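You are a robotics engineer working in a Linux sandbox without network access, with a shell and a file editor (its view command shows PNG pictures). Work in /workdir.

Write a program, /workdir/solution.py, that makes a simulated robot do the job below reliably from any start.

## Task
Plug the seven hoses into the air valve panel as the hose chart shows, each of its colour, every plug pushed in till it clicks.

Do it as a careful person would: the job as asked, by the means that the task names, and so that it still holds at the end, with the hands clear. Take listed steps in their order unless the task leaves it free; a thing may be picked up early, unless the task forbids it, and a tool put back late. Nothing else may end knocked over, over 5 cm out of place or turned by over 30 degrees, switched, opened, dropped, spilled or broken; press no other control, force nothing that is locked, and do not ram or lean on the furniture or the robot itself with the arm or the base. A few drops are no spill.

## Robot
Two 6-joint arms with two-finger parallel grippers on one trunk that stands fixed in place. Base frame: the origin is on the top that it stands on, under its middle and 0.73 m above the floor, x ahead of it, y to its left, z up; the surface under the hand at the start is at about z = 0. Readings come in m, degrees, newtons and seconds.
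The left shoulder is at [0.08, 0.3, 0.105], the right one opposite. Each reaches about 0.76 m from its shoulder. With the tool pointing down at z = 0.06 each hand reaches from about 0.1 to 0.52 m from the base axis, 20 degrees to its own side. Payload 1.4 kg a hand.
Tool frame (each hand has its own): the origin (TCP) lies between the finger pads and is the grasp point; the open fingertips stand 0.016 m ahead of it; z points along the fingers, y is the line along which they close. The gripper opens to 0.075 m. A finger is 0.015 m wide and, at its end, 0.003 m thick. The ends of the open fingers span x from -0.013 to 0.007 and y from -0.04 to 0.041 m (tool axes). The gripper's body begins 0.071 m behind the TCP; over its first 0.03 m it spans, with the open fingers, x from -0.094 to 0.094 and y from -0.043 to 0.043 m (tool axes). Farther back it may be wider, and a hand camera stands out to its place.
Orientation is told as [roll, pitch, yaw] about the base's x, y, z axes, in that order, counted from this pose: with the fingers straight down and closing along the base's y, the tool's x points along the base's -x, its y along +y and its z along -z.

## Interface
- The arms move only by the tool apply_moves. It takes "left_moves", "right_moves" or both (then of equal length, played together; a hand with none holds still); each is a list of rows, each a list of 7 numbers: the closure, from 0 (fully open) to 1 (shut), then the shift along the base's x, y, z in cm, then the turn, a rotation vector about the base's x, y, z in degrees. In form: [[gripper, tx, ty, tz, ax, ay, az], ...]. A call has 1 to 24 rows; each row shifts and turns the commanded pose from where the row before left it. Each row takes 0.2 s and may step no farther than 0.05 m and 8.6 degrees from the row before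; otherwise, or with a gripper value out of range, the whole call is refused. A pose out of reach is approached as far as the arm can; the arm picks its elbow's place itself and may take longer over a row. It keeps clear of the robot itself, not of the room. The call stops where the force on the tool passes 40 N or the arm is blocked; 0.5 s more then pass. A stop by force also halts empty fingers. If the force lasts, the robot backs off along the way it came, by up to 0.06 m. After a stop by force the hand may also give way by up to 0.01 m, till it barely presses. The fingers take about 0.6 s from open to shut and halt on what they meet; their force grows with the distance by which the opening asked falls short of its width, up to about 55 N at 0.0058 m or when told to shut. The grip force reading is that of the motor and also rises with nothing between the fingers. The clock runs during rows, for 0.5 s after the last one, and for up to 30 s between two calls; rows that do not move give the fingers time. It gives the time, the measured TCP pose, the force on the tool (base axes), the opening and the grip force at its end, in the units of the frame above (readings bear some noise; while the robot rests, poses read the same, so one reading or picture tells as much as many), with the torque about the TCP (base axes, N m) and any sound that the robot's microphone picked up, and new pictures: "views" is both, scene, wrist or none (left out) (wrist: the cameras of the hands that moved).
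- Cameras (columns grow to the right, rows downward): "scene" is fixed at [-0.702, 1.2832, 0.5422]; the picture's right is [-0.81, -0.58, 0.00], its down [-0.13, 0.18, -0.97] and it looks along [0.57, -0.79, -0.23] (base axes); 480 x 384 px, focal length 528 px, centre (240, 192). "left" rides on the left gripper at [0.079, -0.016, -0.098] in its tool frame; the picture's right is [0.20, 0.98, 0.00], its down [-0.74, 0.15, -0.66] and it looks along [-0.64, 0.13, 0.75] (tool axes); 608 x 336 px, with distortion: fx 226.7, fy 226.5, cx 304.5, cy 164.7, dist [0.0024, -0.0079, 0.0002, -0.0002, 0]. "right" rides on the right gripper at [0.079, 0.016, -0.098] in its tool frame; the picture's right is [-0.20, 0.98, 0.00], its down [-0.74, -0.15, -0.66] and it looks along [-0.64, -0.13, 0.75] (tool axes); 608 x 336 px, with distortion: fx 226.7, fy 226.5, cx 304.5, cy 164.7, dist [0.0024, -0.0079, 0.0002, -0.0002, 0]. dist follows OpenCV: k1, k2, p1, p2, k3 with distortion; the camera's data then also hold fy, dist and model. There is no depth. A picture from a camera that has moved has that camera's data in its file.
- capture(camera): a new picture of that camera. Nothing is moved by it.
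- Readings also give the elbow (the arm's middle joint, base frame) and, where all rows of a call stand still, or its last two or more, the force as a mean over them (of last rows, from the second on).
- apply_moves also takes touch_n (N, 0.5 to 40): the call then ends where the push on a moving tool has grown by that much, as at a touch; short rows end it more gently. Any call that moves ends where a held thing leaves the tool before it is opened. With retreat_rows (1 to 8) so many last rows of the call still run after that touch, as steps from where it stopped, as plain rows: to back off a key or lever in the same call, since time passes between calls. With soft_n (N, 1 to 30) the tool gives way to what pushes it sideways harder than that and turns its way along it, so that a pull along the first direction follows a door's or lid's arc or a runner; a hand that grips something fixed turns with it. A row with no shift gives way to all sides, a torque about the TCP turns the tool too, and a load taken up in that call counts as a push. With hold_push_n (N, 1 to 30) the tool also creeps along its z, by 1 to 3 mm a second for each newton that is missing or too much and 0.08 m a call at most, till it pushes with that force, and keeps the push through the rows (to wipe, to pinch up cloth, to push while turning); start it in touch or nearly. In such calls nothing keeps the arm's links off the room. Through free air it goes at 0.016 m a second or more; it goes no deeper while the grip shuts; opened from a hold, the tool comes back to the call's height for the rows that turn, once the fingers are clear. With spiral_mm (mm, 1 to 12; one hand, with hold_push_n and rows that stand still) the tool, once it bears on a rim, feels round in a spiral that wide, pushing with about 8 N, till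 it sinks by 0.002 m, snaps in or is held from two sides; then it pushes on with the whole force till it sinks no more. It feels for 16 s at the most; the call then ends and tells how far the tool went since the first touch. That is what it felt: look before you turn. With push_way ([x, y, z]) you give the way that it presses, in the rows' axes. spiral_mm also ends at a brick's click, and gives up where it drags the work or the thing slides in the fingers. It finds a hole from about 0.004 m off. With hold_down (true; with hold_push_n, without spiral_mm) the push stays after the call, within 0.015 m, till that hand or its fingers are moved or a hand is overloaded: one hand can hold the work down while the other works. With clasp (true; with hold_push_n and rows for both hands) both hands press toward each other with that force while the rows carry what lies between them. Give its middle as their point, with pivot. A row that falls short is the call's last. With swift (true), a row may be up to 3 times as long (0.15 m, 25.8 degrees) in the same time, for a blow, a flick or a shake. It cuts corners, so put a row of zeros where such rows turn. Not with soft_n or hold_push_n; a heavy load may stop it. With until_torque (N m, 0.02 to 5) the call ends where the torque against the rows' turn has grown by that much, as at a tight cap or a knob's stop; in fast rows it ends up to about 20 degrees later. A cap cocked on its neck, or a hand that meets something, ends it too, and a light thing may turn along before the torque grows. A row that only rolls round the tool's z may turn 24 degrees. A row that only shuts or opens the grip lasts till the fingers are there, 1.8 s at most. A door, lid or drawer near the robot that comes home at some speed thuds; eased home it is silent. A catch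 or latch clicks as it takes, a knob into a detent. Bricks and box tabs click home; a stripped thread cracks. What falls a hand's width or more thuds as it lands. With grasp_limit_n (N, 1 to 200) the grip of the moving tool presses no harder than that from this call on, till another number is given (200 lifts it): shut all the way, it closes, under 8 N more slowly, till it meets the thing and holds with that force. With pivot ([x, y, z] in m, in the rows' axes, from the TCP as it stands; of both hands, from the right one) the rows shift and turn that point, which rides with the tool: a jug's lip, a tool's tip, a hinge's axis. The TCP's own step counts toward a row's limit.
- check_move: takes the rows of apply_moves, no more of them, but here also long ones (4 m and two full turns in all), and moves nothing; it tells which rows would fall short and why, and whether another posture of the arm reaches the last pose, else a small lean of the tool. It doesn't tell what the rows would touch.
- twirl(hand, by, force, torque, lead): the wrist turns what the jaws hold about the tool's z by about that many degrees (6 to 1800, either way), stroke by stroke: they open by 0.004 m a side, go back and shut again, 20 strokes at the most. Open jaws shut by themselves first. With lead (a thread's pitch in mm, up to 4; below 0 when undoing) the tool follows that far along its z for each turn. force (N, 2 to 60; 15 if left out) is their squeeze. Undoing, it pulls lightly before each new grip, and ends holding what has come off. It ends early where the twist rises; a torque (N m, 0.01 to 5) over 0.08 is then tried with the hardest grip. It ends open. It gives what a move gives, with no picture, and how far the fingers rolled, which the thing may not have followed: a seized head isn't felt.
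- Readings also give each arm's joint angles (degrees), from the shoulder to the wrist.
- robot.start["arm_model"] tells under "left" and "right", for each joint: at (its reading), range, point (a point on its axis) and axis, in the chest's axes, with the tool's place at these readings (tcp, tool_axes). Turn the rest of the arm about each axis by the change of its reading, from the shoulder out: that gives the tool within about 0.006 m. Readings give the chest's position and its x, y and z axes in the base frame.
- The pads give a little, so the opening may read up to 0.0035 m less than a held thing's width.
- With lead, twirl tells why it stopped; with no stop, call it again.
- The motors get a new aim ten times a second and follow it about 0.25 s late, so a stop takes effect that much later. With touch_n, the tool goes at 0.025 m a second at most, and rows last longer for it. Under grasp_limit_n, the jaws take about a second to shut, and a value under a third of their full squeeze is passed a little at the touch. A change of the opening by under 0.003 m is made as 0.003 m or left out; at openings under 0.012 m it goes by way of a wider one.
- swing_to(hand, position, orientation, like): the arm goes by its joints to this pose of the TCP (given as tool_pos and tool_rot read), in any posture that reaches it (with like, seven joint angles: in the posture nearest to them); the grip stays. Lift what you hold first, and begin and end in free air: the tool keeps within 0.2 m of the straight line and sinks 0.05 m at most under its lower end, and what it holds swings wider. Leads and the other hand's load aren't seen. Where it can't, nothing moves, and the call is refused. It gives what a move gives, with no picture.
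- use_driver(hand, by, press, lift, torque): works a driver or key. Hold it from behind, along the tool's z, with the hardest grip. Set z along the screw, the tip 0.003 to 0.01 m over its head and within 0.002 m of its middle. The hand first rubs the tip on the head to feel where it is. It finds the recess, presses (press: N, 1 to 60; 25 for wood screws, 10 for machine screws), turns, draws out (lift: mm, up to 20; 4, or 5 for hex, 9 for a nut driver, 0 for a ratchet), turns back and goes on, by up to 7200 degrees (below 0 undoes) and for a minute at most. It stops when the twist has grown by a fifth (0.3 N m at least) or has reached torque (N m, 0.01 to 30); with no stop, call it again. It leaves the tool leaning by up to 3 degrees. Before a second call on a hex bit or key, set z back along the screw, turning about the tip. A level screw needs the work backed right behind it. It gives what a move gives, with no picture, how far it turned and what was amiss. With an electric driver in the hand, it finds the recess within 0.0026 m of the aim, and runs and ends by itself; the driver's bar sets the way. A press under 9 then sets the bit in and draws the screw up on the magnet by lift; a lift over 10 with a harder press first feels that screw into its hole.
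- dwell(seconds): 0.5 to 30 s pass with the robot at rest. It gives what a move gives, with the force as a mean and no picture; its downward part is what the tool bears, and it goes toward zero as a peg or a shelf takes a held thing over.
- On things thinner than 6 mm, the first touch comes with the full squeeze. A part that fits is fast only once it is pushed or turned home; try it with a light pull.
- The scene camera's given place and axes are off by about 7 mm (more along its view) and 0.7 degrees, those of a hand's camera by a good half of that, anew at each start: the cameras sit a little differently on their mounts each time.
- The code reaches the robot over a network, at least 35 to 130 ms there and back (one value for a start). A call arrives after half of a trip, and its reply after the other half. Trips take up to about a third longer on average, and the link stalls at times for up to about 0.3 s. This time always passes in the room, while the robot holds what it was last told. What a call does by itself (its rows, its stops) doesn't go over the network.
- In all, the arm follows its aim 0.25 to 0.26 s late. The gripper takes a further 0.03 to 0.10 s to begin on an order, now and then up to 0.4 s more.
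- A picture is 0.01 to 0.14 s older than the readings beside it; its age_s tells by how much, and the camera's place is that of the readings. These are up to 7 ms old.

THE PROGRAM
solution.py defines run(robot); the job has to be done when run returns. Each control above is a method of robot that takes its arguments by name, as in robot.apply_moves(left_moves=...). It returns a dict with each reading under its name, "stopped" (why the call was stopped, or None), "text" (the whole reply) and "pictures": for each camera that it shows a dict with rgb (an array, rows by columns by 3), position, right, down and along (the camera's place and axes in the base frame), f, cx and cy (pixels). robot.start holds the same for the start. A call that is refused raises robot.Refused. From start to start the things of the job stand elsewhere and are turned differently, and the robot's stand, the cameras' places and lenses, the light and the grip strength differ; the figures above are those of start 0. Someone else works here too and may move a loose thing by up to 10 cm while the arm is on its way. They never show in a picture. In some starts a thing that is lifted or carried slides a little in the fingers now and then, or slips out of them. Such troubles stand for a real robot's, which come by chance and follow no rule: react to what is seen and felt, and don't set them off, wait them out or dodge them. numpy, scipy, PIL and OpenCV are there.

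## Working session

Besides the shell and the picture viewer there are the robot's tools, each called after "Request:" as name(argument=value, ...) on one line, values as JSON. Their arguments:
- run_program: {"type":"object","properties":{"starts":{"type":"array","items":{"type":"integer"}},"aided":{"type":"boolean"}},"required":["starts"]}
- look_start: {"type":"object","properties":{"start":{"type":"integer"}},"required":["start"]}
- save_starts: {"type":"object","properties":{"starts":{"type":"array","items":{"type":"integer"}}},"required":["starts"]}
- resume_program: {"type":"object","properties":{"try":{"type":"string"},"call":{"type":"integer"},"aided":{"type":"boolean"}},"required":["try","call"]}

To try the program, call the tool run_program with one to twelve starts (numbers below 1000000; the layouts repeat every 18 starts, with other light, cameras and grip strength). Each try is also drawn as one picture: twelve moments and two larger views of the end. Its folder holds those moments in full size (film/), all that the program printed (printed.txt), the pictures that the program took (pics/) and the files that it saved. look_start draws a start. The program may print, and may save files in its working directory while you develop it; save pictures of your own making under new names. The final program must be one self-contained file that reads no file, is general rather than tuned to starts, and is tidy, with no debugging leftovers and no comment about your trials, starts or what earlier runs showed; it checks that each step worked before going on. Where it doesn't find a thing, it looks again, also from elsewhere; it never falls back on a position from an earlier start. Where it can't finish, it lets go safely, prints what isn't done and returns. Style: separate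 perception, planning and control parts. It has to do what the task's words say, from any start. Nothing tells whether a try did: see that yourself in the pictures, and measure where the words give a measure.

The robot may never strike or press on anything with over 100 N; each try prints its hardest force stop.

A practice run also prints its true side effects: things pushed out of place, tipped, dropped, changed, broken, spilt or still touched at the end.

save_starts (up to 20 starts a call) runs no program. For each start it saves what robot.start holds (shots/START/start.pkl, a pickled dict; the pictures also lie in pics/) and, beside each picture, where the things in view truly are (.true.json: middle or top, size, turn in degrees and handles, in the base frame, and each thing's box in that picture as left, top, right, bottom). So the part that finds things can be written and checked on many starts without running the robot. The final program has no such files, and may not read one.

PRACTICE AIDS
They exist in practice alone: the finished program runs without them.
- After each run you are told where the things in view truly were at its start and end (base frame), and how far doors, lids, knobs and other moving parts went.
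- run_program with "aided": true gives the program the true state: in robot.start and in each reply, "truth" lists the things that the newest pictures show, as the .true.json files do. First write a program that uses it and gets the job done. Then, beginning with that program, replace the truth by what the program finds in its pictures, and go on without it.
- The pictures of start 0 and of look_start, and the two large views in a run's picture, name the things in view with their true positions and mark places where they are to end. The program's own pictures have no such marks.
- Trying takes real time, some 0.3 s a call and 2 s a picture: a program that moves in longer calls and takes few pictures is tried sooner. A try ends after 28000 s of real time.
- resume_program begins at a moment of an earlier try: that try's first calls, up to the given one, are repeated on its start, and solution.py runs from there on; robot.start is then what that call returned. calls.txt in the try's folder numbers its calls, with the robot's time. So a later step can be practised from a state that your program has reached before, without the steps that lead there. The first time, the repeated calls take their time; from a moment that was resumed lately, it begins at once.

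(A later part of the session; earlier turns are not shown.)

View /workdir/v/o.png

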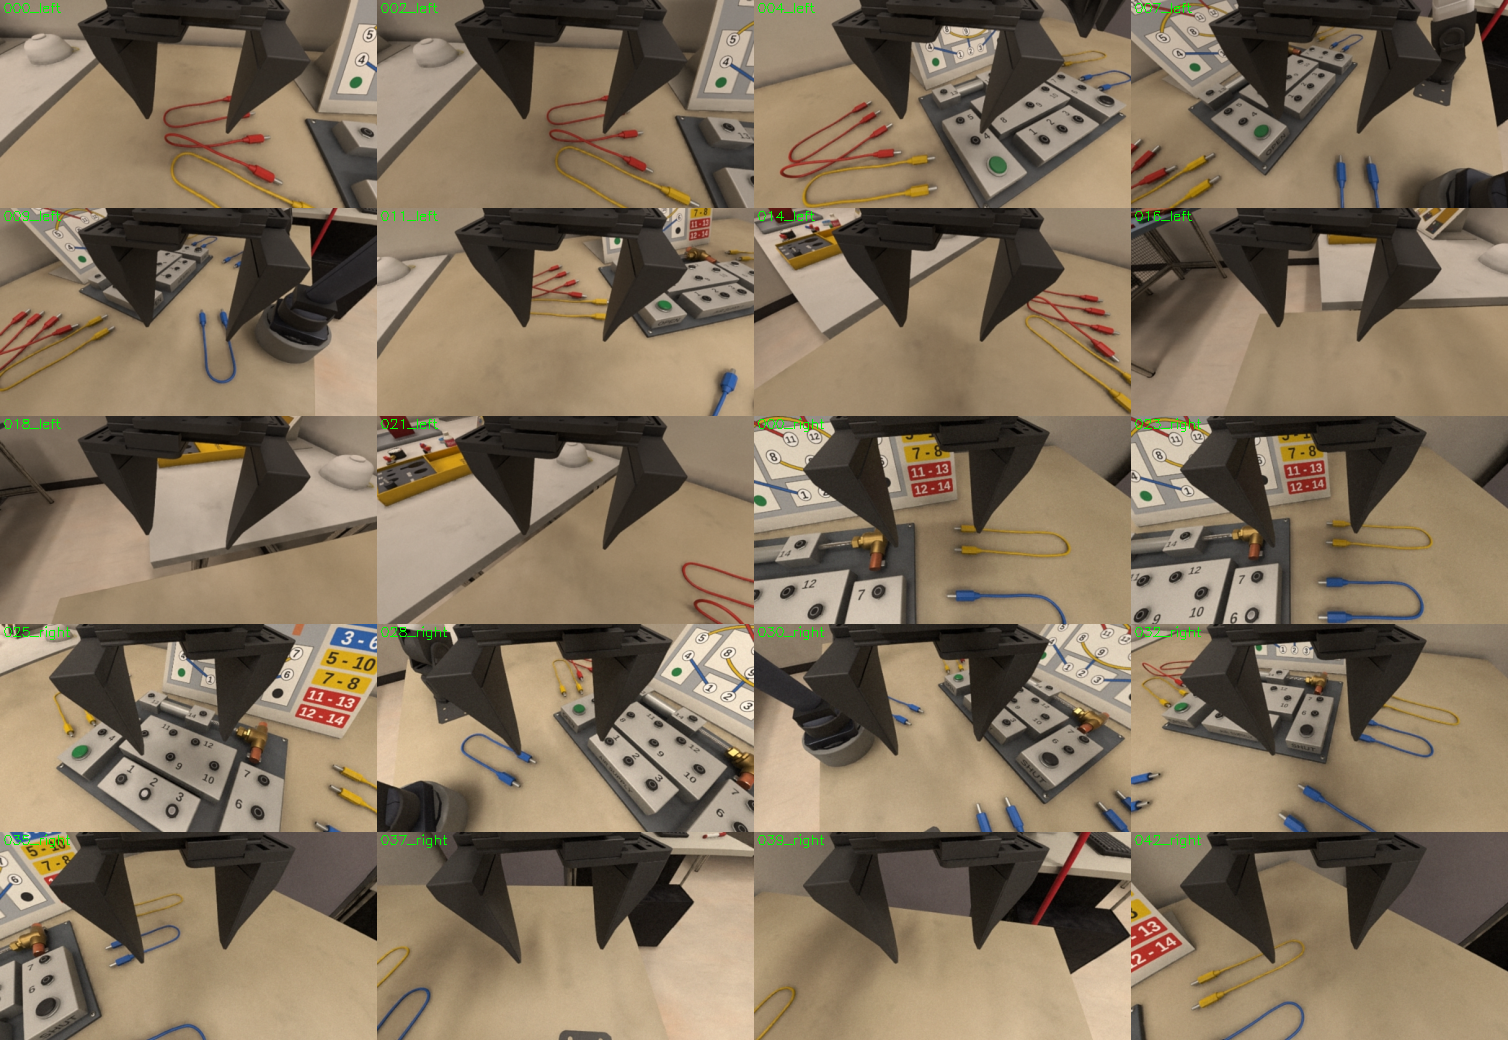

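Request:
run_program(starts=[1,2,3,4,5,6,7,8,9,10,11,12], aided=true)

```text
start 1: the program ran to its end; ended at 42 s after 36 calls; force stops 0; side effects: none; picture: runs/020_start1/film.png
truly, at the start (base frame, m): blue air hose middle [0.2, 0.331, 0.003]; blue hose plug middle [0.194, 0.249, 0.006], turned 169.0 degrees; blue hose plug middle [0.238, 0.259, 0.006], turned 172.0 degrees; blue air hose middle [0.375, -0.291, 0.003]; blue hose plug middle [0.356, -0.21, 0.006], turned 147.0 degrees; yellow air hose middle [0.317, 0.383, 0.003]; yellow hose plug middle [0.322, 0.277, 0.006], turned 163.0 degrees; yellow hose plug middle [0.365, 0.288, 0.006], turned 171.0 degrees; yellow air hose middle [0.421, -0.355, 0.003]; yellow hose plug middle [0.44, -0.25, 0.006], turned 141.0 degrees; yellow hose plug middle [0.482, -0.268, 0.006], turned 116.0 degrees; red air hose middle [0.44, 0.347, 0.003]; red hose plug middle [0.413, 0.26, 0.006], turned 152.0 degrees; red hose plug middle [0.458, 0.258, 0.006], turned 156.0 degrees; red air hose middle [0.544, 0.353, 0.003]; red hose plug middle [0.547, 0.261, 0.006], turned 171.0 degrees
truly, at the end (base frame, m): blue air hose middle [0.2, 0.331, 0.003]; blue hose plug middle [0.194, 0.249, 0.006], turned 169.0 degrees; blue hose plug middle [0.238, 0.259, 0.006], turned 172.0 degrees; yellow air hose middle [0.317, 0.383, 0.003]; yellow hose plug middle [0.322, 0.277, 0.006], turned 163.0 degrees; yellow hose plug middle [0.365, 0.288, 0.006], turned 171.0 degrees; yellow air hose middle [0.421, -0.355, 0.003]; yellow hose plug middle [0.482, -0.268, 0.006], turned 116.0 degrees; red air hose middle [0.44, 0.347, 0.003]; red hose plug middle [0.413, 0.26, 0.006], turned 152.0 degrees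; red hose plug middle [0.458, 0.258, 0.006], turned 156.0 degrees; red air hose middle [0.544, 0.353, 0.003]; red hose plug middle [0.547, 0.261, 0.006], turned 171.0 degrees; red hose plug middle [0.59, 0.273, 0.006], turned 174.0 degrees

start 2: the program ran to its end; ended at 40 s after 36 calls; force stops 0; side effects: none; picture: runs/020_start2/film.png
truly, at the start (base frame, m): blue air hose middle [0.168, 0.238, 0.003]; blue hose plug middle [0.15, 0.158, 0.006], turned 160.0 degrees; blue hose plug middle [0.195, 0.161, 0.006], turned 164.0 degrees; blue air hose middle [0.213, -0.31, 0.003]; blue hose plug middle [0.209, -0.228, 0.006], turned 150.0 degrees; blue hose plug middle [0.253, -0.239, 0.006], turned 138.0 degrees; blue air hose middle [0.33, -0.332, 0.003]; blue hose plug middle [0.309, -0.253, 0.006], turned 162.0 degrees; blue hose plug middle [0.354, -0.254, 0.006], turned 150.0 degrees; yellow air hose middle [0.277, 0.346, 0.003]; yellow hose plug middle [0.281, 0.24, 0.006], turned 162.0 degrees; yellow hose plug middle [0.324, 0.251, 0.006], turned 170.0 degrees; yellow air hose middle [0.393, -0.353, 0.003]; yellow hose plug middle [0.399, -0.247, 0.006], turned 136.0 degrees; yellow hose plug middle [0.442, -0.259, 0.006], turned 138.0 degrees; red air hose middle [0.456, 0.354, 0.003]
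truly, at the end (base frame, m): blue air hose middle [0.168, 0.238, 0.003]; blue hose plug middle [0.15, 0.158, 0.006], turned 160.0 degrees; blue hose plug middle [0.195, 0.161, 0.006], turned 164.0 degrees; blue air hose middle [0.213, -0.31, 0.003]; blue hose plug middle [0.209, -0.228, 0.006], turned 150.0 degrees; blue hose plug middle [0.253, -0.239, 0.006], turned 138.0 degrees; blue air hose middle [0.33, -0.332, 0.003]; blue hose plug middle [0.309, -0.253, 0.006], turned 162.0 degrees; blue hose plug middle [0.354, -0.254, 0.006], turned 150.0 degrees; yellow air hose middle [0.277, 0.346, 0.003]; yellow hose plug middle [0.281, 0.24, 0.006], turned 162.0 degrees; yellow hose plug middle [0.324, 0.251, 0.006], turned 170.0 degrees; yellow air hose middle [0.393, -0.353, 0.003]; yellow hose plug middle [0.399, -0.247, 0.006], turned 136.0 degrees; yellow hose plug middle [0.442, -0.259, 0.006], turned 138.0 degrees; red air hose middle [0.456, 0.354, 0.003]

start 3: the program ran to its end; ended at 39 s after 36 calls; force stops 0; side effects: none; picture: runs/020_start3/film.png
truly, at the start (base frame, m): blue air hose middle [0.223, 0.256, 0.003]; blue hose plug middle [0.156, 0.208, 0.006], turned 119.0 degrees; blue hose plug middle [0.191, 0.18, 0.006], turned 122.0 degrees; blue air hose middle [0.339, -0.278, 0.006]; blue hose plug middle [0.364, -0.203, 0.006], turned -2.0 degrees; yellow air hose middle [0.343, 0.348, 0.003]; yellow hose plug middle [0.318, 0.245, 0.006], turned 147.0 degrees; yellow hose plug middle [0.363, 0.243, 0.006], turned 154.0 degrees; yellow air hose middle [0.397, -0.366, 0.003]; yellow hose plug middle [0.357, -0.267, 0.006], turned 92.0 degrees; yellow hose plug middle [0.402, -0.26, 0.006], turned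 163.0 degrees; red air hose middle [0.421, 0.367, 0.003]; red hose plug middle [0.417, 0.276, 0.006], turned 167.0 degrees; red hose plug middle [0.461, 0.285, 0.006], turned 170.0 degrees; red air hose middle [0.514, 0.355, 0.003]; red hose plug middle [0.51, 0.264, 0.006], turned 167.0 degrees
truly, at the end (base frame, m): blue air hose middle [0.223, 0.256, 0.003]; blue hose plug middle [0.156, 0.208, 0.006], turned 119.0 degrees; blue hose plug middle [0.191, 0.18, 0.006], turned 122.0 degrees; yellow air hose middle [0.343, 0.348, 0.003]; yellow hose plug middle [0.318, 0.245, 0.006], turned 147.0 degrees; yellow hose plug middle [0.363, 0.243, 0.006], turned 154.0 degrees; yellow air hose middle [0.397, -0.366, 0.003]; red air hose middle [0.421, 0.367, 0.003]; red hose plug middle [0.417, 0.276, 0.006], turned 167.0 degrees; red hose plug middle [0.461, 0.285, 0.006], turned 170.0 degrees; red air hose middle [0.514, 0.355, 0.003]; red hose plug middle [0.51, 0.264, 0.006], turned 167.0 degrees; red hose plug middle [0.554, 0.273, 0.006], turned 170.0 degrees

start 4: the program ran to its end; ended at 38 s after 36 calls; force stops 0; side effects: none; picture: runs/020_start4/film.png
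truly, at the start (base frame, m): blue air hose middle [0.165, 0.205, 0.003]; blue hose plug middle [0.155, 0.123, 0.006], turned 167.0 degrees; blue hose plug middle [0.2, 0.13, 0.006], turned 170.0 degrees; blue air hose middle [0.191, -0.3, 0.003]; blue hose plug middle [0.251, -0.244, 0.006], turned 120.0 degrees; blue air hose middle [0.346, -0.305, 0.003]; blue hose plug middle [0.309, -0.232, 0.006], turned 174.0 degrees; blue hose plug middle [0.353, -0.223, 0.006], turned 162.0 degrees; yellow air hose middle [0.301, 0.352, 0.003]; yellow hose plug middle [0.278, 0.248, 0.006], turned 148.0 degrees; yellow hose plug middle [0.323, 0.248, 0.006], turned 156.0 degrees; yellow air hose middle [0.497, -0.342, 0.003]; yellow hose plug middle [0.44, -0.252, 0.006], turned 172.0 degrees; yellow hose plug middle [0.482, -0.236, 0.006], turned 174.0 degrees; red air hose middle [0.383, 0.333, 0.003]; red hose plug middle [0.409, 0.245, 0.006], turned -174.0 degrees
truly, at the end (base frame, m): blue air hose middle [0.165, 0.205, 0.003]; blue hose plug middle [0.155, 0.123, 0.006], turned 167.0 degrees; blue hose plug middle [0.2, 0.13, 0.006], turned 170.0 degrees; blue air hose middle [0.191, -0.3, 0.003]; blue air hose middle [0.346, -0.305, 0.003]; blue hose plug middle [0.309, -0.232, 0.006], turned 174.0 degrees; blue hose plug middle [0.353, -0.223, 0.006], turned 162.0 degrees; yellow air hose middle [0.301, 0.352, 0.003]; yellow hose plug middle [0.278, 0.248, 0.006], turned 148.0 degrees; yellow hose plug middle [0.323, 0.248, 0.006], turned 156.0 degrees; yellow air hose middle [0.497, -0.342, 0.003]; yellow hose plug middle [0.44, -0.252, 0.006], turned 172.0 degrees; yellow hose plug middle [0.482, -0.236, 0.006], turned 174.0 degrees; red air hose middle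 [0.383, 0.333, 0.003]; red hose plug middle [0.409, 0.245, 0.006], turned -174.0 degrees; red hose plug middle [0.448, 0.268, 0.006], turned -171.0 degrees

start 5: the program ran to its end; ended at 41 s after 36 calls; force stops 0; side effects: none; picture: runs/020_start5/film.png
truly, at the start (base frame, m): blue hose plug middle [0.195, 0.322, 0.006], turned 132.0 degrees; blue air hose middle [0.165, -0.081, 0.003]; blue hose plug middle [0.115, -0.017, 0.006], turned -174.0 degrees; blue hose plug middle [0.156, 0.001, 0.006], turned 174.0 degrees; blue air hose middle [0.319, -0.227, 0.003]; blue hose plug middle [0.316, -0.146, 0.006], turned 150.0 degrees; blue hose plug middle [0.359, -0.156, 0.006], turned 138.0 degrees; yellow air hose middle [0.328, 0.486, 0.016]; yellow hose plug middle [0.31, 0.384, 0.006], turned 173.0 degrees; yellow hose plug middle [0.335, 0.382, 0.007], turned -173.0 degrees; yellow air hose middle [0.479, -0.224, 0.003]; yellow hose plug middle [0.452, -0.121, 0.006], turned 154.0 degrees; yellow hose plug middle [0.497, -0.119, 0.006], turned 156.0 degrees; red air hose middle [0.398, 0.458, 0.003]; red hose plug middle [0.41, 0.367, 0.006], turned -176.0 degrees; red hose plug middle [0.452, 0.384, 0.006], turned 179.0 degrees
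truly, at the end (base frame, m): blue air hose middle [0.213, 0.402, 0.003]; blue hose plug middle [0.156, 0.343, 0.006], turned 129.0 degrees; blue hose plug middle [0.195, 0.322, 0.006], turned 132.0 degrees; blue air hose middle [0.165, -0.081, 0.003]; blue hose plug middle [0.115, -0.017, 0.006], turned -174.0 degrees; blue hose plug middle [0.156, 0.001, 0.006], turned 174.0 degrees; blue air hose middle [0.319, -0.227, 0.003]; blue hose plug middle [0.316, -0.146, 0.006], turned 150.0 degrees; blue hose plug middle [0.359, -0.156, 0.006], turned 138.0 degrees; yellow air hose middle [0.328, 0.486, 0.016]; yellow hose plug middle [0.31, 0.384, 0.006], turned 173.0 degrees; yellow hose plug middle [0.335, 0.382, 0.007], turned -173.0 degrees; yellow air hose middle [0.479, -0.224, 0.003]; yellow hose plug middle [0.452, -0.121, 0.006], turned 154.0 degrees; yellow hose plug middle [0.497, -0.119, 0.006], turned 156.0 degrees; red air hose middle [0.398, 0.458, 0.003]

start 6: the program ran to its end; ended at 42 s after 36 calls; force stops 0; side effects: none; picture: runs/020_start6/film.png
truly, at the start (base frame, m): blue air hose middle [0.173, 0.296, 0.003]; blue hose plug middle [0.197, 0.217, 0.006], turned -170.0 degrees; blue hose plug middle [0.235, 0.242, 0.006], turned -167.0 degrees; blue air hose middle [0.238, -0.292, 0.003]; blue hose plug middle [0.197, -0.222, 0.006], turned 178.0 degrees; blue hose plug middle [0.24, -0.21, 0.006], turned 166.0 degrees; blue air hose middle [0.375, -0.334, 0.003]; blue hose plug middle [0.326, -0.268, 0.006], turned -176.0 degrees; blue hose plug middle [0.368, -0.252, 0.006], turned 172.0 degrees; yellow air hose middle [0.335, 0.346, 0.003]; yellow hose plug middle [0.293, 0.248, 0.006], turned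 137.0 degrees; yellow hose plug middle [0.337, 0.239, 0.006], turned 145.0 degrees; yellow air hose middle [0.49, -0.35, 0.003]; yellow hose plug middle [0.467, -0.246, 0.006], turned 152.0 degrees; yellow hose plug middle [0.512, -0.246, 0.006], turned 154.0 degrees; red air hose middle [0.484, 0.367, 0.003]
truly, at the end (base frame, m): blue air hose middle [0.173, 0.296, 0.003]; blue hose plug middle [0.197, 0.217, 0.006], turned -170.0 degrees; blue hose plug middle [0.235, 0.242, 0.006], turned -167.0 degrees; blue air hose middle [0.238, -0.292, 0.003]; blue hose plug middle [0.197, -0.222, 0.006], turned 178.0 degrees; blue hose plug middle [0.24, -0.21, 0.006], turned 166.0 degrees; blue air hose middle [0.375, -0.334, 0.003]; blue hose plug middle [0.326, -0.268, 0.006], turned -176.0 degrees; blue hose plug middle [0.368, -0.252, 0.006], turned 172.0 degrees; yellow air hose middle [0.335, 0.346, 0.003]; yellow hose plug middle [0.293, 0.248, 0.006], turned 137.0 degrees; yellow hose plug middle [0.337, 0.239, 0.006], turned 145.0 degrees; yellow air hose middle [0.49, -0.35, 0.003]; yellow hose plug middle [0.467, -0.246, 0.006], turned 152.0 degrees; yellow hose plug middle [0.512, -0.246, 0.006], turned 154.0 degrees; red air hose middle [0.484, 0.367, 0.003]

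start 7: the program ran to its end; ended at 42 s after 36 calls; force stops 0; side effects: none; picture: runs/020_start7/film.png
truly, at the start (base frame, m): blue air hose middle [0.187, 0.264, 0.003]; blue hose plug middle [0.165, 0.185, 0.006], turned 158.0 degrees; blue hose plug middle [0.21, 0.185, 0.006], turned 161.0 degrees; blue air hose middle [0.174, -0.272, 0.003]; blue hose plug middle [0.174, -0.19, 0.006], turned 147.0 degrees; blue hose plug middle [0.218, -0.203, 0.006], turned 135.0 degrees; blue air hose middle [0.351, -0.287, 0.003]; blue hose plug middle [0.323, -0.21, 0.006], turned 168.0 degrees; blue hose plug middle [0.368, -0.207, 0.006], turned 156.0 degrees; yellow air hose middle [0.344, 0.36, 0.003]; yellow hose plug middle [0.332, 0.254, 0.006], turned 154.0 degrees; yellow hose plug middle [0.376, 0.258, 0.006], turned 162.0 degrees; yellow air hose middle [0.468, -0.302, 0.003]; yellow hose plug middle [0.443, -0.199, 0.006], turned 153.0 degrees; yellow hose plug middle [0.488, -0.197, 0.006], turned 155.0 degrees; red air hose middle [0.418, 0.374, 0.003]
truly, at the end (base frame, m): blue air hose middle [0.187, 0.264, 0.003]; blue hose plug middle [0.165, 0.185, 0.006], turned 158.0 degrees; blue hose plug middle [0.21, 0.185, 0.006], turned 161.0 degrees; blue air hose middle [0.174, -0.272, 0.003]; blue hose plug middle [0.174, -0.19, 0.006], turned 147.0 degrees; blue hose plug middle [0.218, -0.203, 0.006], turned 135.0 degrees; blue air hose middle [0.351, -0.287, 0.003]; blue hose plug middle [0.323, -0.21, 0.006], turned 168.0 degrees; blue hose plug middle [0.368, -0.207, 0.006], turned 156.0 degrees; yellow air hose middle [0.344, 0.36, 0.003]; yellow hose plug middle [0.332, 0.254, 0.006], turned 154.0 degrees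; yellow hose plug middle [0.376, 0.258, 0.006], turned 162.0 degrees; yellow air hose middle [0.468, -0.302, 0.003]; yellow hose plug middle [0.443, -0.199, 0.006], turned 153.0 degrees; yellow hose plug middle [0.488, -0.197, 0.006], turned 155.0 degrees; red air hose middle [0.418, 0.374, 0.003]

start 8: the program ran to its end; ended at 41 s after 36 calls; force stops 0; side effects: none; picture: runs/020_start8/film.png
truly, at the start (base frame, m): blue air hose middle [0.235, 0.38, 0.003]; blue hose plug middle [0.236, 0.298, 0.006], turned 173.0 degrees; blue hose plug middle [0.279, 0.311, 0.006], turned 177.0 degrees; blue air hose middle [0.163, -0.243, 0.003]; blue hose plug middle [0.17, -0.161, 0.006], turned 142.0 degrees; blue hose plug middle [0.212, -0.177, 0.006], turned 130.0 degrees; blue air hose middle [0.361, -0.323, 0.003]; blue hose plug middle [0.332, -0.246, 0.006], turned 168.0 degrees; blue hose plug middle [0.377, -0.242, 0.006], turned 156.0 degrees; yellow air hose middle [0.316, 0.367, 0.003]; yellow hose plug middle [0.321, 0.26, 0.006], turned 163.0 degrees; yellow hose plug middle [0.364, 0.272, 0.006], turned 171.0 degrees; yellow air hose middle [0.44, -0.322, 0.003]; yellow hose plug middle [0.432, -0.215, 0.006], turned 144.0 degrees; yellow hose plug middle [0.477, -0.222, 0.006], turned 146.0 degrees; red air hose middle [0.41, 0.339, 0.003]
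truly, at the end (base frame, m): blue air hose middle [0.235, 0.38, 0.003]; blue hose plug middle [0.236, 0.298, 0.006], turned 173.0 degrees; blue hose plug middle [0.279, 0.311, 0.006], turned 177.0 degrees; blue air hose middle [0.163, -0.243, 0.003]; blue hose plug middle [0.17, -0.161, 0.006], turned 142.0 degrees; blue hose plug middle [0.212, -0.177, 0.006], turned 130.0 degrees; blue air hose middle [0.361, -0.323, 0.003]; yellow air hose middle [0.316, 0.367, 0.003]; yellow hose plug middle [0.321, 0.26, 0.006], turned 163.0 degrees; yellow hose plug middle [0.364, 0.272, 0.006], turned 171.0 degrees; yellow air hose middle [0.44, -0.322, 0.003]; yellow hose plug middle [0.432, -0.215, 0.006], turned 144.0 degrees; yellow hose plug middle [0.477, -0.222, 0.006], turned 146.0 degrees; red air hose middle [0.41, 0.339, 0.003]; red hose plug middle [0.414, 0.247, 0.006], turned 171.0 degrees; red hose plug middle [0.457, 0.26, 0.006], turned 175.0 degrees

start 9: the program ran to its end; ended at 42 s after 36 calls; force stops 0; side effects: none; picture: runs/020_start9/film.png
truly, at the start (base frame, m): blue air hose middle [0.218, 0.225, 0.003]; blue hose plug middle [0.155, 0.172, 0.006], turned 123.0 degrees; blue hose plug middle [0.192, 0.147, 0.006], turned 127.0 degrees; blue air hose middle [0.142, -0.275, 0.003]; blue hose plug middle [0.156, -0.194, 0.006], turned 137.0 degrees; blue air hose middle [0.342, -0.36, 0.003]; blue hose plug middle [0.319, -0.282, 0.006], turned 163.0 degrees; blue hose plug middle [0.364, -0.282, 0.006], turned 151.0 degrees; yellow air hose middle [0.352, 0.317, 0.003]; yellow hose plug middle [0.327, 0.214, 0.006], turned 147.0 degrees; yellow hose plug middle [0.372, 0.213, 0.006], turned 155.0 degrees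; yellow air hose middle [0.417, -0.377, 0.003]; yellow hose plug middle [0.401, -0.272, 0.006], turned 149.0 degrees; yellow hose plug middle [0.446, -0.274, 0.006], turned 151.0 degrees; red air hose middle [0.447, 0.281, 0.003]; red hose plug middle [0.412, 0.197, 0.006], turned 146.0 degrees
truly, at the end (base frame, m): blue air hose middle [0.218, 0.225, 0.003]; blue hose plug middle [0.155, 0.172, 0.006], turned 123.0 degrees; blue hose plug middle [0.192, 0.147, 0.006], turned 127.0 degrees; blue air hose middle [0.142, -0.275, 0.003]; blue hose plug middle [0.156, -0.194, 0.006], turned 137.0 degrees; blue air hose middle [0.342, -0.36, 0.003]; yellow air hose middle [0.352, 0.317, 0.003]; yellow hose plug middle [0.327, 0.214, 0.006], turned 147.0 degrees; yellow hose plug middle [0.372, 0.213, 0.006], turned 155.0 degrees; yellow air hose middle [0.417, -0.377, 0.003]; yellow hose plug middle [0.446, -0.274, 0.006], turned 151.0 degrees; red air hose middle [0.447, 0.281, 0.003]; red hose plug middle [0.412, 0.197, 0.006], turned 146.0 degrees; red hose plug middle [0.456, 0.19, 0.006], turned 150.0 degrees; red air hose middle [0.604, 0.282, 0.003]; red hose plug middle [0.574, 0.195, 0.006], turned 150.0 degrees

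start 10: the program ran to its end; ended at 39 s after 36 calls; force stops 0; side effects: none; picture: runs/020_start10/film.png
truly, at the start (base frame, m): blue hose plug middle [0.14, -0.136, 0.006], turned -174.0 degrees; blue hose plug middle [0.18, -0.114, 0.006], turned -170.0 degrees; blue air hose middle [0.241, -0.576, 0.003]; blue hose plug middle [0.18, -0.521, 0.006], turned 160.0 degrees; blue hose plug middle [0.218, -0.497, 0.006], turned 163.0 degrees; blue air hose middle [0.271, -0.606, 0.005]; blue hose plug middle [0.266, -0.524, 0.007], turned 172.0 degrees; blue hose plug middle [0.309, -0.534, 0.007], turned 167.0 degrees; yellow air hose middle [0.32, 0.073, 0.003]; yellow hose plug middle [0.3, -0.032, 0.006], turned 150.0 degrees; yellow hose plug middle [0.345, -0.031, 0.006], turned 158.0 degrees; yellow air hose middle [0.375, -0.612, 0.003]; yellow hose plug middle [0.344, -0.51, 0.006], turned 157.0 degrees; yellow hose plug middle [0.389, -0.506, 0.006], turned 159.0 degrees; red air hose middle [0.441, 0.079, 0.003]; red hose plug middle [0.439, -0.013, 0.006], turned 143.0 degrees
truly, at the end (base frame, m): blue hose plug middle [0.14, -0.136, 0.006], turned -174.0 degrees; blue hose plug middle [0.18, -0.114, 0.006], turned -170.0 degrees; blue air hose middle [0.241, -0.576, 0.003]; blue hose plug middle [0.18, -0.521, 0.006], turned 160.0 degrees; blue hose plug middle [0.218, -0.497, 0.006], turned 163.0 degrees; blue air hose middle [0.271, -0.606, 0.005]; blue hose plug middle [0.266, -0.524, 0.007], turned 172.0 degrees; blue hose plug middle [0.309, -0.534, 0.007], turned 167.0 degrees; yellow air hose middle [0.32, 0.073, 0.003]; yellow hose plug middle [0.3, -0.032, 0.006], turned 150.0 degrees; yellow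 hose plug middle [0.345, -0.031, 0.006], turned 158.0 degrees; yellow air hose middle [0.375, -0.612, 0.003]; yellow hose plug middle [0.344, -0.51, 0.006], turned 157.0 degrees; yellow hose plug middle [0.389, -0.506, 0.006], turned 159.0 degrees; red air hose middle [0.441, 0.079, 0.003]; red hose plug middle [0.439, -0.013, 0.006], turned 143.0 degrees

start 11: the program ran to its end; ended at 41 s after 36 calls; force stops 0; side effects: none; picture: runs/020_start11/film.png
truly, at the start (base frame, m): blue air hose middle [0.317, -0.432, 0.003]; blue hose plug middle [0.325, -0.351, 0.006], turned 142.0 degrees; blue hose plug middle [0.367, -0.367, 0.006], turned 130.0 degrees; yellow air hose middle [0.368, 0.288, 0.003]; yellow hose plug middle [0.383, 0.182, 0.006], turned 152.0 degrees; yellow air hose middle [0.416, -0.438, 0.003]; yellow hose plug middle [0.455, -0.339, 0.006], turned 119.0 degrees; yellow hose plug middle [0.492, -0.364, 0.006], turned 121.0 degrees; red air hose middle [0.436, 0.276, 0.003]; red hose plug middle [0.415, 0.187, 0.006], turned 156.0 degrees; red hose plug middle [0.46, 0.188, 0.006], turned 159.0 degrees; red air hose middle [0.552, 0.256, 0.003]; hose chart middle [0.673, -0.089, 0.133], turned -89.0 degrees
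truly, at the end (base frame, m): blue air hose middle [0.317, -0.432, 0.003]; blue hose plug middle [0.367, -0.367, 0.006], turned 130.0 degrees; yellow air hose middle [0.368, 0.288, 0.003]; yellow air hose middle [0.416, -0.438, 0.003]; yellow hose plug middle [0.455, -0.339, 0.006], turned 119.0 degrees; yellow hose plug middle [0.492, -0.364, 0.006], turned 121.0 degrees; red air hose middle [0.436, 0.276, 0.003]; red air hose middle [0.552, 0.256, 0.003]

start 12: the program ran to its end; ended at 39 s after 36 calls; force stops 0; side effects: none; picture: runs/020_start12/film.png
truly, at the start (base frame, m): blue air hose middle [0.231, 0.359, 0.003]; blue hose plug middle [0.223, 0.278, 0.006], turned 168.0 degrees; blue hose plug middle [0.267, 0.286, 0.006], turned 171.0 degrees; blue air hose middle [0.212, -0.247, 0.003]; blue hose plug middle [0.191, -0.168, 0.006], turned -178.0 degrees; blue air hose middle [0.313, -0.297, 0.003]; blue hose plug middle [0.267, -0.229, 0.006], turned -178.0 degrees; yellow air hose middle [0.368, 0.355, 0.003]; yellow hose plug middle [0.332, 0.254, 0.006], turned 141.0 degrees; yellow hose plug middle [0.377, 0.248, 0.006], turned 149.0 degrees; yellow air hose middle [0.439, -0.332, 0.003]; yellow hose plug middle [0.442, -0.225, 0.006], turned 138.0 degrees; yellow hose plug middle [0.486, -0.236, 0.006], turned 140.0 degrees; red air hose middle [0.436, 0.328, 0.003]; red hose plug middle [0.415, 0.239, 0.006], turned 156.0 degrees; red hose plug middle [0.46, 0.24, 0.006], turned 159.0 degrees
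truly, at the end (base frame, m): blue air hose middle [0.231, 0.359, 0.003]; blue hose plug middle [0.223, 0.278, 0.006], turned 168.0 degrees; blue hose plug middle [0.267, 0.286, 0.006], turned 171.0 degrees; blue air hose middle [0.212, -0.247, 0.003]; blue hose plug middle [0.152, -0.191, 0.006], turned -166.0 degrees; blue hose plug middle [0.191, -0.168, 0.006], turned -178.0 degrees; blue air hose middle [0.313, -0.297, 0.003]; blue hose plug middle [0.267, -0.229, 0.006], turned -178.0 degrees; yellow air hose middle [0.368, 0.355, 0.003]; yellow hose plug middle [0.332, 0.254, 0.006], turned 141.0 degrees; yellow hose plug middle [0.377, 0.248, 0.006], turned 149.0 degrees; yellow air hose middle [0.439, -0.332, 0.003]; yellow hose plug middle [0.442, -0.225, 0.006], turned 138.0 degrees; yellow hose plug middle [0.486, -0.236, 0.006], turned 140.0 degrees; red air hose middle [0.436, 0.328, 0.003]; red hose plug middle [0.415, 0.239, 0.006], turned 156.0 degrees
```

```bash
cd /workdir; ls -l --time-style=full-iso runs/020_start*/dev.txt | cut -c30-
```

```text
 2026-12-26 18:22:23.252744033 +0000 runs/020_start1/dev.txt
 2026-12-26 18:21:24.447965440 +0000 runs/020_start10/dev.txt
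 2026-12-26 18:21:51.670738136 +0000 runs/020_start11/dev.txt
 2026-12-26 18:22:27.761115925 +0000 runs/020_start12/dev.txt
 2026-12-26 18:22:19.555460794 +0000 runs/020_start2/dev.txt
 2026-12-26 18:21:24.789428128 +0000 runs/020_start3/dev.txt
 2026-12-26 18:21:21.035965316 +0000 runs/020_start4/dev.txt
 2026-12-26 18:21:53.829809127 +0000 runs/020_start5/dev.txt
 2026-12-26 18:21:52.502190066 +0000 runs/020_start6/dev.txt
 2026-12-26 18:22:28.290337563 +0000 runs/020_start7/dev.txt
 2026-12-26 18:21:56.656313269 +0000 runs/020_start8/dev.txt
 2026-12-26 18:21:26.600552120 +0000 runs/020_start9/dev.txt
```

Request:
run_program(starts=[13,14,15,17], aided=true)

```text
start 13: the program ran to its end; ended at 40 s after 36 calls; force stops 0; side effects: none; picture: runs/021_start13/film.png
truly, at the start (base frame, m): blue air hose middle [0.128, 0.474, 0.003]; blue hose plug middle [0.177, 0.409, 0.006], turned -178.0 degrees; blue air hose middle [0.127, 0.036, 0.003]; blue hose plug middle [0.109, 0.116, 0.006], turned 160.0 degrees; blue hose plug middle [0.154, 0.113, 0.006], turned 148.0 degrees; blue air hose middle [0.332, -0.082, 0.003]; blue hose plug middle [0.319, -0.001, 0.006], turned 157.0 degrees; blue hose plug middle [0.363, -0.006, 0.006], turned 144.0 degrees; yellow air hose middle [0.277, 0.561, 0.003]; yellow hose plug middle [0.319, 0.463, 0.006], turned -176.0 degrees; yellow hose plug middle [0.355, 0.489, 0.006], turned -168.0 degrees; yellow air hose middle [0.512, -0.113, 0.003]; yellow hose plug middle [0.428, -0.047, 0.006], turned -169.0 degrees; yellow hose plug middle [0.463, -0.018, 0.006], turned -167.0 degrees; red air hose middle [0.409, 0.58, 0.003]; red hose plug middle [0.401, 0.489, 0.006], turned 164.0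 degrees
truly, at the end (base frame, m): blue air hose middle [0.127, 0.036, 0.003]; blue hose plug middle [0.109, 0.116, 0.006], turned 160.0 degrees; blue hose plug middle [0.154, 0.113, 0.006], turned 148.0 degrees; blue air hose middle [0.332, -0.082, 0.003]; blue hose plug middle [0.319, -0.001, 0.006], turned 157.0 degrees; blue hose plug middle [0.363, -0.006, 0.006], turned 144.0 degrees; yellow air hose middle [0.277, 0.561, 0.003]; yellow hose plug middle [0.319, 0.463, 0.006], turned -176.0 degrees; yellow hose plug middle [0.355, 0.489, 0.006], turned -168.0 degrees; yellow air hose middle [0.512, -0.113, 0.003]; yellow hose plug middle [0.428, -0.047, 0.006], turned -169.0 degrees; yellow hose plug middle [0.463, -0.018, 0.006], turned -167.0 degrees; red air hose middle [0.409, 0.58, 0.003]; red hose plug middle [0.401, 0.489, 0.006], turned 164.0 degrees; red hose plug middle [0.445, 0.496, 0.006], turned 167.0 degrees; red air hose middle [0.499, 0.579, 0.003]

start 14: the program ran to its end; ended at 40 s after 36 calls; force stops 0; side effects: none; picture: runs/021_start14/film.png
truly, at the start (base frame, m): blue air hose middle [0.211, 0.203, 0.003]; blue hose plug middle [0.174, 0.13, 0.006], turned 146.0 degrees; blue hose plug middle [0.218, 0.121, 0.006], turned 149.0 degrees; blue air hose middle [0.249, -0.288, 0.003]; blue hose plug middle [0.214, -0.214, 0.006], turned 173.0 degrees; blue hose plug middle [0.259, -0.206, 0.006], turned 161.0 degrees; blue air hose middle [0.328, -0.324, 0.003]; blue hose plug middle [0.317, -0.243, 0.006], turned 155.0 degrees; blue hose plug middle [0.361, -0.249, 0.006], turned 143.0 degrees; yellow air hose middle [0.316, 0.353, 0.003]; yellow hose plug middle [0.334, 0.248, 0.006],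 turned 170.0 degrees; yellow hose plug middle [0.375, 0.264, 0.006], turned 178.0 degrees; yellow air hose middle [0.453, -0.324, 0.003]; yellow hose plug middle [0.466, -0.218, 0.006], turned 132.0 degrees; yellow hose plug middle [0.509, -0.233, 0.006], turned 134.0 degrees; red air hose middle [0.45, 0.328, 0.003]
truly, at the end (base frame, m): blue air hose middle [0.211, 0.203, 0.003]; blue hose plug middle [0.174, 0.13, 0.006], turned 146.0 degrees; blue hose plug middle [0.218, 0.121, 0.006], turned 149.0 degrees; blue air hose middle [0.249, -0.288, 0.003]; blue hose plug middle [0.214, -0.214, 0.006], turned 173.0 degrees; blue hose plug middle [0.259, -0.206, 0.006], turned 161.0 degrees; blue air hose middle [0.328, -0.324, 0.003]; blue hose plug middle [0.317, -0.243, 0.006], turned 155.0 degrees; blue hose plug middle [0.361, -0.249, 0.006], turned 143.0 degrees; yellow air hose middle [0.316, 0.353, 0.003]; yellow hose plug middle [0.334, 0.248, 0.006], turned 170.0 degrees; yellow hose plug middle [0.375, 0.264, 0.006], turned 178.0 degrees; yellow air hose middle [0.453, -0.324, 0.003]; yellow hose plug middle [0.466, -0.218, 0.006], turned 132.0 degrees; yellow hose plug middle [0.509, -0.233, 0.006], turned 134.0 degrees; red air hose middle [0.45, 0.328, 0.003]

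start 15: the program ran to its end; ended at 39 s after 36 calls; force stops 0; side effects: none; picture: runs/021_start15/film.png
truly, at the start (base frame, m): blue air hose middle [0.253, 0.335, 0.003]; blue hose plug middle [0.196, 0.277, 0.006], turned 129.0 degrees; blue hose plug middle [0.235, 0.255, 0.006], turned 132.0 degrees; blue air hose middle [0.216, -0.262, 0.003]; blue hose plug middle [0.181, -0.188, 0.006], turned 173.0 degrees; blue air hose middle [0.329, -0.23, 0.003]; blue hose plug middle [0.36, -0.155, 0.006], turned 145.0 degrees; yellow air hose middle [0.338, 0.424, 0.003]; yellow hose plug middle [0.323, 0.318, 0.006], turned 152.0 degrees; yellow hose plug middle [0.368, 0.321, 0.006], turned 160.0 degrees; yellow air hose middle [0.397, -0.27, 0.003]; yellow hose plug middle [0.44, -0.172, 0.006], turned 116.0 degrees; yellow hose plug middle [0.477, -0.198, 0.006], turned 118.0 degrees; red air hose middle [0.442, 0.381, 0.003]; red hose plug middle [0.422, 0.292, 0.006], turned 157.0 degrees; red hose plug middle [0.467, 0.293, 0.006], turned 160.0 degrees
truly, at the end (base frame, m): blue air hose middle [0.253, 0.335, 0.003]; blue hose plug middle [0.196, 0.277, 0.006], turned 129.0 degrees; blue hose plug middle [0.235, 0.255, 0.006], turned 132.0 degrees; blue air hose middle [0.216, -0.262, 0.003]; blue hose plug middle [0.181, -0.188, 0.006], turned 173.0 degrees; blue hose plug middle [0.226, -0.18, 0.006], turned 161.0 degrees; blue air hose middle [0.329, -0.23, 0.003]; blue hose plug middle [0.315, -0.15, 0.006], turned 157.0 degrees; blue hose plug middle [0.36, -0.155, 0.006], turned 145.0 degrees; yellow air hose middle [0.338, 0.424, 0.003]; yellow hose plug middle [0.323, 0.318, 0.006], turned 152.0 degrees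; yellow hose plug middle [0.368, 0.321, 0.006], turned 160.0 degrees; yellow air hose middle [0.397, -0.27, 0.003]; red air hose middle [0.442, 0.381, 0.003]; red hose plug middle [0.422, 0.292, 0.006], turned 157.0 degrees; red hose plug middle [0.467, 0.293, 0.006], turned 160.0 degrees

start 17: the program ran to its end; ended at 40 s after 36 calls; force stops 0; side effects: none; picture: runs/021_start17/film.png
truly, at the start (base frame, m): blue air hose middle [0.174, 0.295, 0.003]; blue hose plug middle [0.156, 0.215, 0.006], turned 160.0 degrees; blue hose plug middle [0.201, 0.217, 0.006], turned 164.0 degrees; blue air hose middle [0.189, -0.206, 0.003]; blue hose plug middle [0.144, -0.137, 0.006], turned -179.0 degrees; blue air hose middle [0.369, -0.251, 0.003]; blue hose plug middle [0.353, -0.171, 0.006], turned 179.0 degrees; yellow air hose middle [0.307, 0.451, 0.003]; yellow hose plug middle [0.305, 0.345, 0.006], turned 159.0 degrees; yellow hose plug middle [0.349, 0.353, 0.006], turned 167.0 degrees; yellow air hose middle [0.446, -0.29, 0.003]; yellow hose plug middle [0.413, -0.189, 0.006], turned 158.0 degrees; yellow hose plug middle [0.458, -0.184, 0.006], turned 160.0 degrees; red air hose middle [0.461, 0.393, 0.003]; red hose plug middle [0.412, 0.315, 0.006], turned 137.0 degrees; red hose plug middle [0.455, 0.301, 0.006], turned 140.0 degrees
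truly, at the end (base frame, m): blue air hose middle [0.174, 0.295, 0.003]; blue hose plug middle [0.156, 0.215, 0.006], turned 160.0 degrees; blue hose plug middle [0.201, 0.217, 0.006], turned 164.0 degrees; blue air hose middle [0.189, -0.206, 0.003]; blue hose plug middle [0.144, -0.137, 0.006], turned -179.0 degrees; yellow air hose middle [0.307, 0.451, 0.003]; yellow hose plug middle [0.305, 0.345, 0.006], turned 159.0 degrees; yellow hose plug middle [0.349, 0.353, 0.006], turned 167.0 degrees; yellow air hose middle [0.446, -0.29, 0.003]; yellow hose plug middle [0.458, -0.184, 0.006], turned 160.0 degrees; red air hose middle [0.461, 0.393, 0.003]; red hose plug middle [0.412, 0.315, 0.006], turned 137.0 degrees; red hose plug middle [0.455, 0.301, 0.006], turned 140.0 degrees; red air hose middle [0.562, 0.396, 0.003]; red hose plug middle [0.529, 0.31, 0.006], turned 148.0 degrees; red hose plug middle [0.574, 0.305, 0.006], turned 151.0 degrees
```

```bash
cd /workdir; ls -l --time-style=full-iso runs/021_start*/dev.txt | cut -c30-
```

```text
 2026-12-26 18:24:34.539972388 +0000 runs/021_start13/dev.txt
 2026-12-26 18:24:38.338210822 +0000 runs/021_start14/dev.txt
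 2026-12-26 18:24:32.890208966 +0000 runs/021_start15/dev.txt
 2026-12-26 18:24:36.323136252 +0000 runs/021_start17/dev.txt
```

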